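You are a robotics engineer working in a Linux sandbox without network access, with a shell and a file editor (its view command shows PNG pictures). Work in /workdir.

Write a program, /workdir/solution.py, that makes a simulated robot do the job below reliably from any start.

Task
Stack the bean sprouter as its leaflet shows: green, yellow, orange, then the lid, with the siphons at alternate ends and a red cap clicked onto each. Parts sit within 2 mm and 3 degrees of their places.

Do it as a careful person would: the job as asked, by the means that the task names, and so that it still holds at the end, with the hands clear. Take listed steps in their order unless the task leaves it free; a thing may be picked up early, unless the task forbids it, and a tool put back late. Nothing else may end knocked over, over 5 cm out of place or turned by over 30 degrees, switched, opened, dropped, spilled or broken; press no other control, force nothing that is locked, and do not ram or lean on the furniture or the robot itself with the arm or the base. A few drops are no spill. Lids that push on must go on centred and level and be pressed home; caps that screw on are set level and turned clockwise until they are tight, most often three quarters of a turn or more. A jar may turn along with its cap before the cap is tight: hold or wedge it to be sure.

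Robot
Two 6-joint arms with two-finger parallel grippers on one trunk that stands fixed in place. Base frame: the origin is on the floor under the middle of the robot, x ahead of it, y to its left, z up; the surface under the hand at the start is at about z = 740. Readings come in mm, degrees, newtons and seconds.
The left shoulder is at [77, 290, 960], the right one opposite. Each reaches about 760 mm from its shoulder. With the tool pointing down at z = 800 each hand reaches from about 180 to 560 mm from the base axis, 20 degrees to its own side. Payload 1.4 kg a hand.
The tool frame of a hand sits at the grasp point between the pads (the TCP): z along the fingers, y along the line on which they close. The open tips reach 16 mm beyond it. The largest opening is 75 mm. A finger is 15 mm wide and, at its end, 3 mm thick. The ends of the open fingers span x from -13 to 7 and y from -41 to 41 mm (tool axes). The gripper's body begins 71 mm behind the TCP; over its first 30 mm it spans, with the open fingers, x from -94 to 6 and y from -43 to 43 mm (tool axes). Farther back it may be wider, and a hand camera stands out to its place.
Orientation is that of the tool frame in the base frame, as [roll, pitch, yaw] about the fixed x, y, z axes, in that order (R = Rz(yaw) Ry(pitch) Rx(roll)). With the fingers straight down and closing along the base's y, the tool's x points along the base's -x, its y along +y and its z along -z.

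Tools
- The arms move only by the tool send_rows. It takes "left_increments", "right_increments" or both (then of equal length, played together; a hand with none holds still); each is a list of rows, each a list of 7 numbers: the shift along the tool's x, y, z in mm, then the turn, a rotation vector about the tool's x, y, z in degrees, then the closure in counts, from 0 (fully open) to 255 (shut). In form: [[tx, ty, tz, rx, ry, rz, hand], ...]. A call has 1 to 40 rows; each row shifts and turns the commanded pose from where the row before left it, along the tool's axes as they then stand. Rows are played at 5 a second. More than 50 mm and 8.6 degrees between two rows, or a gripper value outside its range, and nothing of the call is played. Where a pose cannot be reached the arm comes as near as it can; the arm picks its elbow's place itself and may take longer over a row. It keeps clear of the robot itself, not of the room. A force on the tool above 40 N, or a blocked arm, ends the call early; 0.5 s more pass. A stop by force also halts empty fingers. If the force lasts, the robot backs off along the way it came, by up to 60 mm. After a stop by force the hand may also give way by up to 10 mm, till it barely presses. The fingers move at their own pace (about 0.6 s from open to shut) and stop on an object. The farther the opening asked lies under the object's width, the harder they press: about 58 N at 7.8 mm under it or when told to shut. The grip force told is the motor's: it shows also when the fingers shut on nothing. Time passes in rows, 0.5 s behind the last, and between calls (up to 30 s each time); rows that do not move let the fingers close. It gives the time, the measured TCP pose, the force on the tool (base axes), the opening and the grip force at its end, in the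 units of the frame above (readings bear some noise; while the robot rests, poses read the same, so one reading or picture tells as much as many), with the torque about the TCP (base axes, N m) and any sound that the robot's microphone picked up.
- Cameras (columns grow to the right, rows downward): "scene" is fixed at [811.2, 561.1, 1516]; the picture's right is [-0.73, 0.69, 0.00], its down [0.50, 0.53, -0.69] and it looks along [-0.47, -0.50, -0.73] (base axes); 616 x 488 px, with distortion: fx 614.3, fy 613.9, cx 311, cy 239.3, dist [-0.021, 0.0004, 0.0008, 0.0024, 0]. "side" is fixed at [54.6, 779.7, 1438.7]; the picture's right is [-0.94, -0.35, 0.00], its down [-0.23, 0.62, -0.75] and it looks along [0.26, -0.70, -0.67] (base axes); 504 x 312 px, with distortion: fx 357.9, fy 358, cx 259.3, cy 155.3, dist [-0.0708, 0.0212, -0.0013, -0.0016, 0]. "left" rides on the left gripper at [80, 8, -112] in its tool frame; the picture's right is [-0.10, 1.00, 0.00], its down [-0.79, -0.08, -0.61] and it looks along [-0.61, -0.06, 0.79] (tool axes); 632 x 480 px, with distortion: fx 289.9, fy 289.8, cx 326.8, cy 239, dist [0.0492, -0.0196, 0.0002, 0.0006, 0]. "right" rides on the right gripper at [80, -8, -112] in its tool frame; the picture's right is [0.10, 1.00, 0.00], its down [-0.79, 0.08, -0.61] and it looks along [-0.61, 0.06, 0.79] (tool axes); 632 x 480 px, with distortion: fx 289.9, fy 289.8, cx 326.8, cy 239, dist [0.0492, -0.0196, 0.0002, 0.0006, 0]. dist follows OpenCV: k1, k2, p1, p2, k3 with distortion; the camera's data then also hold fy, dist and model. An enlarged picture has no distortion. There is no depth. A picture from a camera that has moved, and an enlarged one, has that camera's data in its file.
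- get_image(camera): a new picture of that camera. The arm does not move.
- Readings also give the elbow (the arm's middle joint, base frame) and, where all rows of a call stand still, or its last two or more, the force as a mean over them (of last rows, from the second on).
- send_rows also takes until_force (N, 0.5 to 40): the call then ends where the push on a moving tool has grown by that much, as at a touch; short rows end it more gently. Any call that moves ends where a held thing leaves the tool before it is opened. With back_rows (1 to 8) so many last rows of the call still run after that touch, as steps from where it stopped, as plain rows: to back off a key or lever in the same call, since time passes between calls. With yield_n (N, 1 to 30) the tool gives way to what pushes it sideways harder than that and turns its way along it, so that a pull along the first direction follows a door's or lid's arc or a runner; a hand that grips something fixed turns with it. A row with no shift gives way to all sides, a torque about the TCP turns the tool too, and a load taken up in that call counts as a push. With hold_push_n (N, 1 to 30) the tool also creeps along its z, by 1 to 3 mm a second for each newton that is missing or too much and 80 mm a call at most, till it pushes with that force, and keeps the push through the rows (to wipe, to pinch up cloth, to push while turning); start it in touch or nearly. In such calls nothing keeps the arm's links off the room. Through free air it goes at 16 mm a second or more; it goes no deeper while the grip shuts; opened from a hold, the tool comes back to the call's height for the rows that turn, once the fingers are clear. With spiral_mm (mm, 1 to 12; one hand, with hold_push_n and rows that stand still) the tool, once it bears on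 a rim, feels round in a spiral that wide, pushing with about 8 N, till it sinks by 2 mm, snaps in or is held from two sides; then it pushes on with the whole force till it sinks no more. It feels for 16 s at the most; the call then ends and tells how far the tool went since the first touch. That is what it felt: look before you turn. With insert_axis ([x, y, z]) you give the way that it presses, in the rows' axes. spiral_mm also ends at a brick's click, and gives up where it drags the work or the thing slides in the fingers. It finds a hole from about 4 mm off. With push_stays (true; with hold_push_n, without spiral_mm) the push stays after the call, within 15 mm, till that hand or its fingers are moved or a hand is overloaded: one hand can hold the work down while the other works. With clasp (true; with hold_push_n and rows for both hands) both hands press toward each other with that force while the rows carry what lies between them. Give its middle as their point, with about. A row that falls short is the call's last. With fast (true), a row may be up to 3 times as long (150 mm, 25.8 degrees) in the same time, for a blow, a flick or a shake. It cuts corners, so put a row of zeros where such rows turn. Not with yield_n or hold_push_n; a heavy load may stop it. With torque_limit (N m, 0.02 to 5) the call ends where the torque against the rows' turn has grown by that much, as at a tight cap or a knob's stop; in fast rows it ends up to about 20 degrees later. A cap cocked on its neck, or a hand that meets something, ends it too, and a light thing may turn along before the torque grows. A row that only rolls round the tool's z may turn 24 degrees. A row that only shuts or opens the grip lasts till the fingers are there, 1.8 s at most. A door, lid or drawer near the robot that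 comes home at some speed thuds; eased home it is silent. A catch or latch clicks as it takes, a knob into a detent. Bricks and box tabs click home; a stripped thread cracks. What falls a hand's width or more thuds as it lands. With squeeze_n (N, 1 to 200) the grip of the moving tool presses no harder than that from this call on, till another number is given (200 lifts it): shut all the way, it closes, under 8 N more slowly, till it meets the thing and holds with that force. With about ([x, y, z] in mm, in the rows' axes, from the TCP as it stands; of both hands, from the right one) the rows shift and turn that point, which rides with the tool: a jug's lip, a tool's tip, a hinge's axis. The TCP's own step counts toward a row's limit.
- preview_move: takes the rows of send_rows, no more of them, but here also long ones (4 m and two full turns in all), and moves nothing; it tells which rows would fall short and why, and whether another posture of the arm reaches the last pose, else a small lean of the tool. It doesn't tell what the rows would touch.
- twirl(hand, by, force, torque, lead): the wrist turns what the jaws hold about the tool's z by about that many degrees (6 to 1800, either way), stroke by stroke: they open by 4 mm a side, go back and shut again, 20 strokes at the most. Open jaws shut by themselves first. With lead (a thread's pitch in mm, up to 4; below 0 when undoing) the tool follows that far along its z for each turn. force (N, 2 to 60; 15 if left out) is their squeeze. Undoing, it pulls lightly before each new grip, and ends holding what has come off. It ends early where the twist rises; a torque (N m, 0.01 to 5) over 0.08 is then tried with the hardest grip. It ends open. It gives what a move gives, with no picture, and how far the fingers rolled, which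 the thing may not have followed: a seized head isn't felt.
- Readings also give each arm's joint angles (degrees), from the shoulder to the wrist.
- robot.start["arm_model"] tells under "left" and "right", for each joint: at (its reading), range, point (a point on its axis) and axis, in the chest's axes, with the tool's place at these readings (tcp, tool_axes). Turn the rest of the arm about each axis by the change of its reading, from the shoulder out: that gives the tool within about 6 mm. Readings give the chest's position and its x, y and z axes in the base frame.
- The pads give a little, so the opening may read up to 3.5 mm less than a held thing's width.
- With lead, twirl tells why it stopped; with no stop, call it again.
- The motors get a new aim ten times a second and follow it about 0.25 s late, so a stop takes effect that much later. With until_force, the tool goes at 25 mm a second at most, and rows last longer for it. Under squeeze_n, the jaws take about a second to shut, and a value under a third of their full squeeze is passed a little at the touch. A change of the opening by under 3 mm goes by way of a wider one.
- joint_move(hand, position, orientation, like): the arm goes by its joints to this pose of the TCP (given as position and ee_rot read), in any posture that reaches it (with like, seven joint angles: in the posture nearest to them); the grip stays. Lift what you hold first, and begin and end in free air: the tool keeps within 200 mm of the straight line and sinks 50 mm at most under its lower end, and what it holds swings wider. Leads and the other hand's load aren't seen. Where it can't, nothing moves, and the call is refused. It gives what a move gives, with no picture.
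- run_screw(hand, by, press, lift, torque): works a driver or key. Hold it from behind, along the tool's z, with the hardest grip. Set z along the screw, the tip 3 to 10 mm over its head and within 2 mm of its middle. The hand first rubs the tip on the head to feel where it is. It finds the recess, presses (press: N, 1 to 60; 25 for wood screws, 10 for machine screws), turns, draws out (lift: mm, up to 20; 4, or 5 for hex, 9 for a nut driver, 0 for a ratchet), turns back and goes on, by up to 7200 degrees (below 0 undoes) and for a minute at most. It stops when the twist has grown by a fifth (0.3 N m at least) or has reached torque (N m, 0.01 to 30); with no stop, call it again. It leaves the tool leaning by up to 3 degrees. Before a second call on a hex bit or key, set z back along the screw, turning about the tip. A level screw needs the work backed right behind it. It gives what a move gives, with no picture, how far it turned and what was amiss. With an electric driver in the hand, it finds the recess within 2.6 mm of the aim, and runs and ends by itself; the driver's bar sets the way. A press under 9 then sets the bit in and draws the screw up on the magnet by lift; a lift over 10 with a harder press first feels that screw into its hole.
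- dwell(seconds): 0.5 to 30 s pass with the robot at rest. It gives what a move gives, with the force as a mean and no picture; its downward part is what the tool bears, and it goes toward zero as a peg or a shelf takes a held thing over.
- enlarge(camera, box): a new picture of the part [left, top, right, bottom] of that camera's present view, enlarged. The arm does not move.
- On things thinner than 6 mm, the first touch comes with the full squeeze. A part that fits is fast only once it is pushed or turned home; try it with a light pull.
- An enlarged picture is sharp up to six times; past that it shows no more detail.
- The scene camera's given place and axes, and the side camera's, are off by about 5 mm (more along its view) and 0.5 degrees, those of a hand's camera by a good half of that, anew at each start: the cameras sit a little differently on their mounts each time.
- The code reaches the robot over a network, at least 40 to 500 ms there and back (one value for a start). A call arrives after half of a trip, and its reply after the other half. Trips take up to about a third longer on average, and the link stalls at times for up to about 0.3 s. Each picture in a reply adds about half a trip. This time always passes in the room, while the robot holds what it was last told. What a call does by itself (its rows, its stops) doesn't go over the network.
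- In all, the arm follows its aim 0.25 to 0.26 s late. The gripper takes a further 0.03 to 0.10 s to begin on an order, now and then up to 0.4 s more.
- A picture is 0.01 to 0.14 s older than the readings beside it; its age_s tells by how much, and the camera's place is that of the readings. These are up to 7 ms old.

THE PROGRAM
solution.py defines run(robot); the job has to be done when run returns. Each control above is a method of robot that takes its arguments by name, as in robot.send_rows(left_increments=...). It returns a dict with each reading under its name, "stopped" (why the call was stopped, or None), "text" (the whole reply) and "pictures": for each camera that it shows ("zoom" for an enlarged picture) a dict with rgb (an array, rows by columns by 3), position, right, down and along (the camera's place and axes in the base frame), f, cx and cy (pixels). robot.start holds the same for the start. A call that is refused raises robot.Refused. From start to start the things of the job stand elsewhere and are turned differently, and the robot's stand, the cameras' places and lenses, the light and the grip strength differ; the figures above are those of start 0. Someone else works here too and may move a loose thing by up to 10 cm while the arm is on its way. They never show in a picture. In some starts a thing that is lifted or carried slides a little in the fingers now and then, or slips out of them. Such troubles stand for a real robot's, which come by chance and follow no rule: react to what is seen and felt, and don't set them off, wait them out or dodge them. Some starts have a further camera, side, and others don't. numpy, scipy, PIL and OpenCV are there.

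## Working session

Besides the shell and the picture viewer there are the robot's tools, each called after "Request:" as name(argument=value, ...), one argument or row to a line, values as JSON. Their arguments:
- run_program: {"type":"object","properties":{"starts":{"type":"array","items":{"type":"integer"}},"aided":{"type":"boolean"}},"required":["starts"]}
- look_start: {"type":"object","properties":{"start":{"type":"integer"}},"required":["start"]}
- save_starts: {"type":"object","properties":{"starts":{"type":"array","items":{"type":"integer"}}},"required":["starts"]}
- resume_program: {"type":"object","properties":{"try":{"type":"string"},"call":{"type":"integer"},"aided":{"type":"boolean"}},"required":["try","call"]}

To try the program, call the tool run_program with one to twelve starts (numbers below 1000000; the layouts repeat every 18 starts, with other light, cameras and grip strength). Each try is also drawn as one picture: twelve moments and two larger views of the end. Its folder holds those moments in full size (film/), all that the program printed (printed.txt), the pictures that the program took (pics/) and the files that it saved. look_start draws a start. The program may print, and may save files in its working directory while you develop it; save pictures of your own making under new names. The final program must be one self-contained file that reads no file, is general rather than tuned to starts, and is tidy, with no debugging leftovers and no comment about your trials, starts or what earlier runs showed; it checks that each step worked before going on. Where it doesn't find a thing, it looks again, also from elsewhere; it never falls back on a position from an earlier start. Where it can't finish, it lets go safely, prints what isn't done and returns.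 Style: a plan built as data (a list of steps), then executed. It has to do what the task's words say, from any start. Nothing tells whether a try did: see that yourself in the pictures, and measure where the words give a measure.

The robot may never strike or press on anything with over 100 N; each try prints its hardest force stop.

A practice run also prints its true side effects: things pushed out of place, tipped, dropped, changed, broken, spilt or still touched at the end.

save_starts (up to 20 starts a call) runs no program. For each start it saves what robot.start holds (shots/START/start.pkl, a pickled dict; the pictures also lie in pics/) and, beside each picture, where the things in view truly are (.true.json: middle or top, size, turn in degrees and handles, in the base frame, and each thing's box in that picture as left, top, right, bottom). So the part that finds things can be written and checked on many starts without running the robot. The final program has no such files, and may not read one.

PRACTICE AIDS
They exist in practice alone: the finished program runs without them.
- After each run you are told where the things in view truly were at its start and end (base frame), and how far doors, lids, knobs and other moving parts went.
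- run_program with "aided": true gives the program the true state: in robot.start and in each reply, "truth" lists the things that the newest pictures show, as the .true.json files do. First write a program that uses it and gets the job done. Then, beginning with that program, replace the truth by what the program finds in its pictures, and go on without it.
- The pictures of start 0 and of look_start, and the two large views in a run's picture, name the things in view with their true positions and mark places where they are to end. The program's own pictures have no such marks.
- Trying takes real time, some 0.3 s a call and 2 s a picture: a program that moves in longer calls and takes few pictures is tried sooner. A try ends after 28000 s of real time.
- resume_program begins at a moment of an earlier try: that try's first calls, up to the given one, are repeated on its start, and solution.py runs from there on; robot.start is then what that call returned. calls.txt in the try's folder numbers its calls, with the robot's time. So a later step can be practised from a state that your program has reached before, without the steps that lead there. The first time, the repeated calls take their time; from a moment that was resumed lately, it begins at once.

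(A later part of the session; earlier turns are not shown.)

```bash
cd /workdir && sed -n 1540,2030p solution.py
```

```text
        kind = kind_of(names[0])
        blocks = self.world.blocks(names)
        placings = [self.grasp_costs(kind, below @ seat, blocks, LOOSE) for seat in options]
        moves = [self.best(name, picking, placing, base, seat)
                 for name, picking in zip(names, map(self.picking, names)) for seat, placing in zip(options, placings)]
        return min(moves, key=lambda move: move.cost), np.min(placings, 0)

    def picking(self, name):
        """What each grasp costs where the part is now; the hand's camera should see the part on the way in."""
        kind, T, blocks = kind_of(name), self.world.frame(name), self.world.blocks([name])
        cameras = (T @ self.grasps[kind].poses @ self.world.belief.mean["left camera"])[:, :3, 3]
        seen = in_sight(T[:3, 3] + (0, 0, 8), cameras, blocks, np.zeros((0, 4)))
        return self.grasp_costs(kind, T, blocks, WIDE) + 4 * ~seen

    def first_seat(self):
        """Which way round the first tray goes, so that all three are easiest to place."""
        def effort(seat):
            below, total = self.world.frame("dish"), 0.0
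            for name, base in zip(TRAYS, ("dish",) + TRAYS):
                seat = seat if base == "dish" else seats(name, base)[0]
                total += min(self.direct([name], base, below, [seat])[0].cost, 9)
                below = below @ seat
            return total
        return min(seats(TRAYS[0], "dish"), key=effort)

    def note_ground(self):
        """Where the parts stand, and between them, there is free table."""
        points = np.vstack([apply(self.world.frame(name), corners(kind_of(name))) for name in self.world.in_view()])
        self.ground = cv2.convexHull(points[:, :2].astype(np.float32))

    def free_places(self, name):
        """Level poses on the table where a part has room, the nearest first."""
        kind, T = kind_of(name), self.world.frame(name)
        steps, yaws = range(-450, 451, 25), (0,) if kind == "cap" else range(0, 360, 30)
        places = np.array([level(T[0, 3] + x, T[1, 3] + y, TABLE, yaw_of(T) + yaw)
                           for x, y in sorted(itertools.product(steps, steps), key=norm)
                           if cv2.pointPolygonTest(self.ground, (T[0, 3] + x, T[1, 3] + y), True) > 45 for yaw in yaws])
        blocks = self.world.blocks([name], solid=True) + [(shift(60, 0, TABLE), np.array([100, 500, 100]))]
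        return places[clearance(place_balls(places, part_balls(kind)), blocks) > 10]

    def turn_cap(self, name):
        """A move that stands a fallen cap on the table, or else lays it so that the next one can."""
        T, blocks = self.world.frame(name), self.world.blocks([name])
        middle, axis = apply(T, (0, 0, 11)), T[:3, 2]
        places = self.free_places(name)[:, :3, 3] + (0, 0, 11)
        places = np.vstack([places[:10], places[10::1 + len(places) // 50]])
        yaws = np.arange(0, 360, 30)

        def holds(points, yaws, lean):
            return np.array([hand_pose(point, yaw, lean) @ shift(1, 0, -12) for point in points for yaw in yaws])

        turns, carries = [(40, -36), (-36, 40), (33, -35), (-28, 40)], [(lean, lean) for lean in (0, 20, -20, 33, 50)]
        puts = {lean: holds(places, yaws, lean) for lean in set(itertools.chain(*turns, *carries))}
        putting = {lean: self.costs(poses, blocks, 2 * CAP_RADIUS + WIDE) + norm(poses[:, :3, 3] - middle, axis=1) / 150
                   for lean, poses in puts.items()}
        raising = np.min([np.roll(putting[lean].min(0).reshape(len(places), -1), 6 * (lean > 0), 1)
                          for lean, _ in turns], 0)
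        moves = []
        for (lean, final), spare in itertools.product(turns + carries, (WIDE, LOOSE)):
            picks = holds([middle], math.degrees(math.atan2(axis[1], axis[0])) + yaws, lean)
            askew = np.minimum(np.abs(picks[:, :3, 1] @ axis), 1)
            widths = TOP["cap"] * askew + 2 * CAP_RADIUS * np.sqrt(1 - askew ** 2)
            picking = self.costs(picks, blocks, widths + spare) + widths - 2 * CAP_RADIUS + (WIDE - spare) / 4
            for pick, width, first in zip(picks, widths, picking.T):
                ends = puts[final] @ inv(pick) @ T
                x, y, z = ends[:, :3, 2].T
                headings = np.round(np.degrees(np.arctan2(y, x)) / 30).astype(int)
                later = raising[np.arange(len(ends)) // len(yaws), headings]
                total = first[:, None] + putting[final]
                total += np.select([z > 0.9, np.abs(z) < 0.4], [20 * (1 - z), 12 + later], 30 + later)
                hand, put = np.unravel_index(np.argmin(total), total.shape)
                moves.append(Move(total[hand, put], name, HANDS[hand], inv(T) @ pick, width, None, ends[put], spare))
        return min(moves, key=lambda move: move.cost)

    def plan(self, names, base, options):
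        """The next move, if any, toward having one of the parts on its base; one near the stack goes first."""
        names = sorted(names, key=lambda name: self.world.beside(base, name))
        standing = [name for name in names if name not in CAPS or tilt_of(self.world.frame(name)) < 45]
        urgent = [name for name in names if self.world.beside(base, name) < 90]
        for group in filter(None, [*zip(urgent), standing, *zip(names)]):
            move = self.carry(group, base, options) if group[0] in standing else self.turn_cap(group[0])
            if math.isfinite(move.cost):
                return move
        return None

    def carry(self, names, base, options):
        move, placing = self.direct(names, base, self.world.frame(base), options)
        if move.cost < 7:
            return move
        for name in names:
            kind, blocks, picking = kind_of(name), self.world.blocks([name]), self.picking(name)
            places = self.free_places(name)
            for T in list(places[:12]) + list(places[12::1 + 6 * (len(places) // 900)]):
                there = self.grasp_costs(kind, T, blocks, WIDE)
                first, second = self.best(name, picking, there, None, T), self.best(name, there, placing, base, None)
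                cost = 3 + 0.7 * (first.cost + second.cost)
                if cost < move.cost:
                    move = first._replace(cost=cost)
        return move


# ------------------------------------------------------------------ the job

class Job:
    """Carries out steps: finds, picks, places and checks, and begins again where something goes wrong."""

    def __init__(self, robot):
        self.world = World(robot.start)
        self.eyes = Eyes(robot, self.world)
        self.mover = Mover(robot, self.world)
        self.planner = Planner(self.world)
        self.troubles = (Trouble, robot.Refused, np.linalg.LinAlgError)
        self.plumb = {"dish": pose()}
        self.picked_at = None
        self.fruitless = 0

    def search(self, found, near):
        """Looks from where the hands are, and then from elsewhere, until found() holds."""
        grid = [np.array([x, y, TABLE]) for x in (270, 430, 590) for y in (-300, -120, 60, 240, 420)]
        for point in [None] + sorted([near] + grid, key=lambda point: norm(point - near)):
            hands = HANDS
            if point is not None:
                hands = (min(HANDS, key=lambda hand: norm(point - self.world.arms[hand].base)),)
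                try:
                    self.mover.watch(hands[0], point)
                except Trouble:
                    continue
            for camera in self.eyes.fixed + hands:
                self.eyes.scan(camera)
            for camera, name in itertools.product(hands + self.eyes.fixed, self.world.carried.difference(CAPS)):
                if name not in self.world.known:
                    self.eyes.find_fallen(camera, name)
            if found():
                return

    def require(self, names):
        """Searches for those of the parts that are missing; at least one has to be known."""
        world = self.world
        missing = [name for name in names if name not in world.known]
        if missing:
            self.search(lambda: world.known.issuperset(names), world.frame(missing[0])[:3, 3])
        if world.known.isdisjoint(names):
            self.fruitless += 1
            raise Trouble(f"can't find {names[0]}")

    def survey(self):
        world = self.world
        for hand in HANDS:
            self.eyes.find_fingers(hand)
        for trusted in (PARTS, TRAYS):
            if world.known != set(PARTS):
                world.known &= set(trusted)
                self.search(lambda: world.known == set(PARTS) and world.leaflet is not None, np.array([450, 60, TABLE]))
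        if world.known != set(PARTS):
            raise Trouble("can't find " + ", ".join(sorted(set(PARTS) - world.known)))
        self.planner.note_ground()
        self.eyes.surveyed = True

    def refresh(self):
        """Checks that the parts are where they were, and looks round for those that aren't."""
        world = self.world
        scans = [self.eyes.scan(camera) for camera in HANDS + ("scene",)]
        doubted = [name for name in world.in_view() if {scan[name] for scan in scans} - {None} == {False}]
        world.known -= {name for name in doubted if not self.eyes.look(self.eyes.lenses, [name])[name]}
        if world.known != set(PARTS):
            self.search(lambda: True, np.zeros(3))

    def expect(self, cameras, names, hidden=()):
        """Looks at parts; what isn't seen has to be searched for, but a cap between the fingers is felt."""
        first = self.eyes.look(cameras, names)
        lost = [name for name in names if not (first[name] or name in CAPS and name in self.world.parent)]
        second = self.eyes.look([camera for camera in self.eyes.lenses if camera not in cameras], lost)
        if lost:
            self.eyes.scan(cameras[0])
        for name in lost:
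            if not second[name] and (name not in hidden or False in (first[name], second[name])):
                self.world.known -= {name} - set(self.world.parent)
                raise Trouble(f"{name} not seen where expected")

    def goal(self, move):
        if move.base is None:
            return move.seat
        return (self.world.frame(move.base) if move.name in CAPS else self.footing(move.base)) @ move.seat

    def footing(self, base):
        """What the next tier is lined up with: it makes up for most of what the stack has strayed from the dish."""
        plumb = self.plumb[base]
        return self.world.frame(base) @ between(pose(), plumb, 0.7 / max(norm(plumb[:2, 3]), 1) ** 0.5)

    def make_room(self, hand, stops, point):
        """The idle hand goes where it sees a point and is out of the way of a hand that visits the stops."""
        arm, hovers = self.world.arms[hand], [shift(z=60) @ T for T in stops]
        way = [T for A, B in zip([self.world.frame(hand)] + hovers, hovers) for T in arm.arc(A, B)]
        self.mover.watch(other(hand), point, way + stops)

    def pick(self, move):
        world, mover, name, hand = self.world, self.mover, move.name, move.hand
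        arm, planned = world.arms[hand], world.frame(name)
        arm.opening, arm.width = move.width + move.spare, move.width
        mover.travel(hand, raised(planned @ move.grasp, HOVER))
        for height in (HOVER - 10, 0):
            self.expect([hand], [name], hidden=[name])
            if norm(to_vector(inv(planned) @ world.frame(name))) > 14:
                raise Trouble(f"{name} has moved")
            target = raised(world.frame(name) @ move.grasp, height)
            mover.line(hand, target, 5)
            if world.frame(hand)[2, 3] - target[2, 3] > 10:
                raise Trouble(f"the fingers met something on their way to {name}")
            mover.settle(hand, target, 1.5)
        self.expect([hand], [name], hidden=[name])
        miss = to_vector(inv(world.frame(hand)) @ world.frame(name) @ move.grasp)
        if norm(miss) > 7:
            raise Trouble(f"{name} has moved")
        mover.settle(hand, world.frame(name) @ move.grasp, 1.8)
        mover.grip(hand, 0)
        world.loosen(name, 1.5, 0.4, 1, 1.5)
        if not 0.4 < arm.gap / arm.width < 1.6:
            raise Trouble(f"the fingers have not closed on {name}")
        self.eyes.look([hand], [name])
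        world.attach(name, hand)
        self.picked_at = world.frame(hand)

    def lift(self, hand):
        """Raises a load, first drawing it out from under what overhangs it."""
        world, name, start = self.world, self.world.load(hand), self.world.frame(hand)

        def way(offset):
            low, out = shift(z=7) @ start, shift(*offset, 7) @ start
            top = shift(*offset, HOVER + 15) @ start
            return straight(start, low, 4) + [low] + straight(low, out, 8) + [out] + straight(out, top, 10)

        def merit(offset):
            room = clearance(self.mover.swept(hand, way(offset)), world.blocks([name])).min()
            return min(room, 7) - norm(offset) / 15

        offsets = itertools.product((0, 15, 30, 45, -15), (0, -15, 15))
        self.mover.follow(hand, way(max(offsets, key=merit)))
        world.loosen(name, 0.4, 0.4 if name in CAPS else 2, 1.5, 0.5)
        self.expect([hand], [name])

    def put_down(self, hand, tool):
        """Sets the load on the table, with the tool about at the given pose."""
        world, name = self.world, self.world.load(hand)
        self.make_room(hand, [tool], tool[:3, 3])
        self.mover.travel(hand, shift(z=HOVER) @ tool)
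        self.eyes.scan(hand)
        self.mover.settle(hand, shift(z=HOVER - 10) @ tool, 1.5)
        for _ in range(2):
            self.mover.lower(hand, max(lowest(kind_of(name), world.frame(name)) - TABLE, 0) + 1.5)
        self.release(hand)
        world.known.discard(name)

    def miss(self, move):
        """The held part's pose in its goal's frame; a cap's turn doesn't count."""
        T = inv(self.goal(move)) @ self.world.frame(move.name)
        return T @ turn(z=-yaw_of(T)) if move.name in CAPS else T

    def aim(self, move, offset):
        """The tool pose that has the held part so far from its goal."""
        goal = self.goal(move)
        return goal @ shift(*offset) @ inv(goal @ self.miss(move)) @ self.world.frame(move.hand)

    def place(self, move):
        """Lines the held part up over its base by sight and lowers it, again if it doesn't go home."""
        world, name, hand = self.world, move.name, move.hand
        self.expect([other(hand)], [move.base])
        tool = self.goal(move) @ (move.grasp if name in CAPS else inv(world.belief.mean[name]))
        self.mover.travel(hand, shift(z=HOVER + 8 * (name in CAPS)) @ tool)
        middle = (self.goal(move) + world.frame(move.base))[:3, 3] / 2 + (0, 0, 25)
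        self.make_room(hand, [tool], middle)
        self.expect(self.eyes.all_cameras(hand), [move.base, name])
        drift = np.zeros(2)
        for count in range(PROBES):
            radius = np.clip(0.25 * (count - 2), 0, 1.6) * (name in CAPS)
            aside = radius * np.array([math.cos(2.4 * count), math.sin(2.4 * count)]) - drift
            self.mover.rise(hand)
            start = self.line_up(move, aside)
            if norm(start - aside) > 1.5 or not self.enter(move):
                continue
            end = self.miss(move)[:2, 3]
            if self.click(move) if name in CAPS else self.centred(name, move.base, 1.0, 0.55 + 0.15 * count):
                return self.release(hand)
            drift = np.clip(0.5 * (drift + end - start), -0.6, 0.6)
        raise Trouble(f"{name} doesn't go into its place")

    def line_up(self, move, aside):
        """Holds the part just above where it enters its base; returns how far beside its goal it is."""
        for count in range(5):
            self.mover.approach(move.hand, self.aim(move, (*aside, ENTRY[kind_of(move.name)] + 3.5)), 0.6)
            self.world.loosen(move.name, 0.15, 0.15, 0.3, 0.1)
            self.expect(self.eyes.all_cameras(move.hand), [move.base, move.name], hidden=[move.base])
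            miss = to_vector(self.miss(move))
            if norm(miss[:2] - aside) < 0.7 + 0.1 * count and abs(miss[5]) < 0.7:
                break
        return miss[:2]

    def enter(self, move):
        """Lowers the part by a short stroke that stops just short of its seat; tells whether it went in."""
        world, name, hand = self.world, move.name, move.hand
        entry, unstrained = ENTRY[kind_of(name)], copy.deepcopy(world.belief)

        def loosen():
            world.loosen(name, 0.5, 0.7, 1, 0.5)
            world.loosen(move.base, 0.4, 0, 0, 0.3)

        for _ in range(2):
            self.mover.lower(hand, self.miss(move)[2, 3] - (entry - 6.2))
            if name not in CAPS or self.miss(move)[2, 3] > entry - 4.5:
                loosen()
                self.eyes.look(self.eyes.all_cameras(hand), [move.base, name])
            miss = self.miss(move)
            if entry - miss[2, 3] > (3 if name in CAPS else 4.3):
                return True
            if entry - miss[2, 3] < 1 or norm(miss[:2, 3]) > 2.2:
                break
        # What gave way under the touch springs back.
        world.belief = unstrained
        loosen()
        return False

    def click(self, move):
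        """Presses a cap that is on its siphon, harder if it doesn't click; tells whether it can be let go."""
        world = self.world
        for beyond in (4, 2, 2):
            self.mover.lower(move.hand, max(self.miss(move)[2, 3], 0) + beyond)
            if not world.clicked:
                world.loosen(move.name, 0.7, 1, 1.5, 0.7)
                self.eyes.look(self.eyes.all_cameras(move.hand), [move.base, move.name])
            if world.clicked or self.miss(move)[2, 3] > 10:
                return world.clicked
        return True

    def release(self, hand):
        world, name = self.world, self.world.load(hand)
        world.attach(name, None)
        world.loosen(name, 1.5, 1.5, 1.5, 1.5)
        self.mover.grip(hand, world.arms[hand].width + LOOSE)
        self.mover.rise(hand, HOVER + 8)

    def offset(self, name, base):
        """How far a part is from its place on a base: across, up, and in degrees."""
        miss = to_vector(self.world.seating(name, base)[1])
        return np.array([norm(miss[:2]), abs(miss[2]), 0 if name in CAPS else norm(miss[3:])])

    def sits(self, name, base):
        """Whether a part is on its base: a cap by its click, or else as the pictures show it."""
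        world = self.world
        if name in CAPS and world.clicked:
            return True
        if name not in world.known or self.offset(name, base).max() > 8:
            return False
        world.loosen(base, 0.5, 0, 0, 0.3)
        seen = self.eyes.look(HANDS + self.eyes.fixed, [name, base])[name]
        return seen and (self.offset(name, base) < ((1.5, 1, 2) if name in CAPS else (4, 2.5, 2))).all()

    def centred(self, name, base, allowed, tolerance):
        """Whether a tier is in line with the one below and with the dish, or else within a tolerance of its footing."""
        below = self.world.frame(base)
        *strays, miss = (norm((inv(T) @ self.world.frame(name))[:2, 3])
                         for T in (below, below @ self.plumb[base], self.footing(base)))
        return max(strays) < allowed or miss < tolerance

    def measure_stack(self, name, base):
        """Looks at the whole stack, to learn where the dish is under each tier."""
        world = self.world
        world.rest(name, base, 0.1)
        world.loosen(name, 0.5, 0, 0, 0.3)
        tiers = world.restack(name)
        self.eyes.look(self.eyes.fixed + HANDS, tiers)
        for tier in tiers:
            dish = inv(world.frame(tier)) @ world.frame("dish")
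            self.plumb[tier] = level(*dish[:2, 3], 0, wrap(yaw_of(dish), 180))

    def recover(self):
        """Draws the hands back from what they are close to, and sets down what they hold."""
        world = self.world
        for hand in HANDS:
            name = world.load(hand)
            if name in CAPS and world.clicked:
                self.release(hand)
                continue
            balls = self.mover.swept(hand, [world.frame(hand)])[0]
            if clearance(balls, world.blocks([name], solid=True)) < 8 or balls[:, 2].min() < TABLE + 40:
                if not name:
                    self.mover.grip(hand, max(world.arms[hand].opening, world.arms[hand].width + LOOSE))
                self.mover.retreat(hand)
            if name:
                self.put_down(hand, self.picked_at)

    def attempt(self, step, names):
        """Brings one of the parts to its place, or to where it can be grasped for that."""
        self.refresh()
        self.require([step.base])
        self.require(names)
        options = [self.planner.first_seat()] if step.base == "dish" else seats(step.part, step.base)
        move = self.planner.plan([name for name in names if name in self.world.known], step.base, options)
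        if move is None:
            self.world.known -= set(names)
            raise Trouble(f"no grasp brings {names[0]} nearer to its place")
        tool = self.world.frame(move.name) @ move.grasp
        try:
            self.execute(move)
        except self.troubles as trouble:
            self.planner.failed[move.hand] += [tool] * (3 if isinstance(trouble, Blocked) else 1)
            raise

    def execute(self, move):
        goal = self.goal(move)
        self.make_room(move.hand, [self.world.frame(move.name) @ move.grasp, goal @ move.grasp], goal[:3, 3])
        self.pick(move)
        if move.name in CAPS and move.base and self.offset(move.name, move.base)[0] < 5:
            self.click(move)
            return self.release(move.hand)
        self.lift(move.hand)
        if move.base is None:
            self.put_down(move.hand, move.seat @ move.grasp)
        else:
            self.place(move)

    def perform(self, step):
        """Does a step and tells how it came out; after a cap, its tray is checked once more."""
        self.assemble(step)
        if step.part != "cap":
            across, _, angle = self.offset(*step)
            return f"{across:.1f} mm and {angle:.1f} degrees off"
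        outcome = "clicked" if self.world.clicked else "seen home"
        self.assemble(Step(step.base, self.world.reopen(step.base)))
        return outcome

    def assemble(self, step):
        """Makes attempts until the part is found in its place."""
        world = self.world
        world.clicked, tolerance = False, 0.8
        names = [name for name in PARTS if kind_of(name) == step.part and name not in world.base_of]
        for _ in range(ATTEMPTS):
            try:
                self.recover()
                name = min(names, key=lambda name: self.offset(name, step.base).max())
                if self.sits(name, step.base):
                    world.join(name, step.base)
                    if name in CAPS:
                        return
                    self.measure_stack(name, step.base)
                    if self.centred(name, step.base, 1.25, tolerance):
                        return
                    world.reopen(name)
                    tolerance += 0.25
                self.attempt(step, names)
            except self.troubles as trouble:
                print(f"{step.part} onto {step.base}: {trouble}")
                if self.fruitless == 2:
                    break
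        raise Trouble("too many attempts")

    def withdraw(self):
        """Lets go of what is held and takes both hands clear of everything."""
        for count in range(3):
            try:
                for hand in filter(self.world.load, HANDS) if count else ():
                    self.abandon(hand)
                self.recover()
                for hand in HANDS[::-1] if count % 2 else HANDS:
                    self.mover.park(hand)
                return
            except self.troubles as trouble:
                print(f"withdrawing: {trouble}")

    def abandon(self, hand):
        """Lowers a load that can't be taken back until it rests on something, and lets go."""
        now, name = self.world.frame(hand), self.world.load(hand)
        down = shift(z=TABLE - lowest(kind_of(name), self.world.frame(name))) @ now
        self.mover.play(hand, self.mover.readings(hand, straight(now, down, 5)), until_force=8)
        self.release(hand)


def run(robot):
    job, remaining = Job(robot), list(PLAN)
    try:
        job.survey()
        for step in PLAN:
            print(f"{step.part} on {step.base}: {job.perform(step)}")
            remaining.remove(step)
    except job.troubles as trouble:
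        print(f"Giving up: {trouble}")
    job.withdraw()
    for step in remaining:
        print(f"Not done: {step.part} onto {step.base}")
    if not remaining:
        print("The sprouter is stacked.")
```

```bash
cd /workdir && ls runs/041_start125 && head -c 900 runs/041_start125/calls.txt; echo; grep -n -i -E "reach|short" runs/041_start125/calls.txt | cut -c1-400 | head; for r in 040_start111 041_start129 041_start130; do echo == $r; grep -n -i -E "left the tool|thud|stopp" runs/$r/calls.txt | cut -c1-300 | head -5; done
```

```text
calls.txt
film
film.png
pics
printed.txt
solution.py
1 0.9 s get_image
2 1.2 s get_image
3 1.6 s get_image
4 2.2 s enlarge
5 3.0 s enlarge
6 3.7 s enlarge
7 4.5 s enlarge
8 5.2 s enlarge
9 5.5 s enlarge
10 5.9 s enlarge
11 6.2 s enlarge
12 6.8 s get_image
13 7.9 s get_image
14 8.6 s enlarge
15 9.7 s get_image
16 10.5 s enlarge
17 11.3 s get_image
18 12.1 s get_image
19 12.7 s get_image
20 14.1 s preview_move
21 17.9 s send_rows
22 18.1 s preview_move
23 23.0 s send_rows
24 23.2 s enlarge
25 24.9 s send_rows
26 25.1 s enlarge
27 27.4 s send_rows
28 27.7 s get_image
29 28.2 s enlarge
30 28.5 s enlarge
31 28.8 s enlarge
32 29.2 s get_image
33 31.0 s send_rows
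34 31.2 s get_image
35 34.1 s send_rows
36 34.3 s get_image
37 34.7 s enlarge
38 35.2 s preview_move
39 35.4 s preview_move
40 40.5 s send_rows
41 40.9 s get_image
42 41.2 s enlarge
43 41.5 s enlarge
44 41.8 s enlarge
45 45.0 s send_rows
46 47.7 s send_rows
47 47.9 s get_image
48 48.2 s 
== 040_start111
== 041_start129
== 041_start130
```

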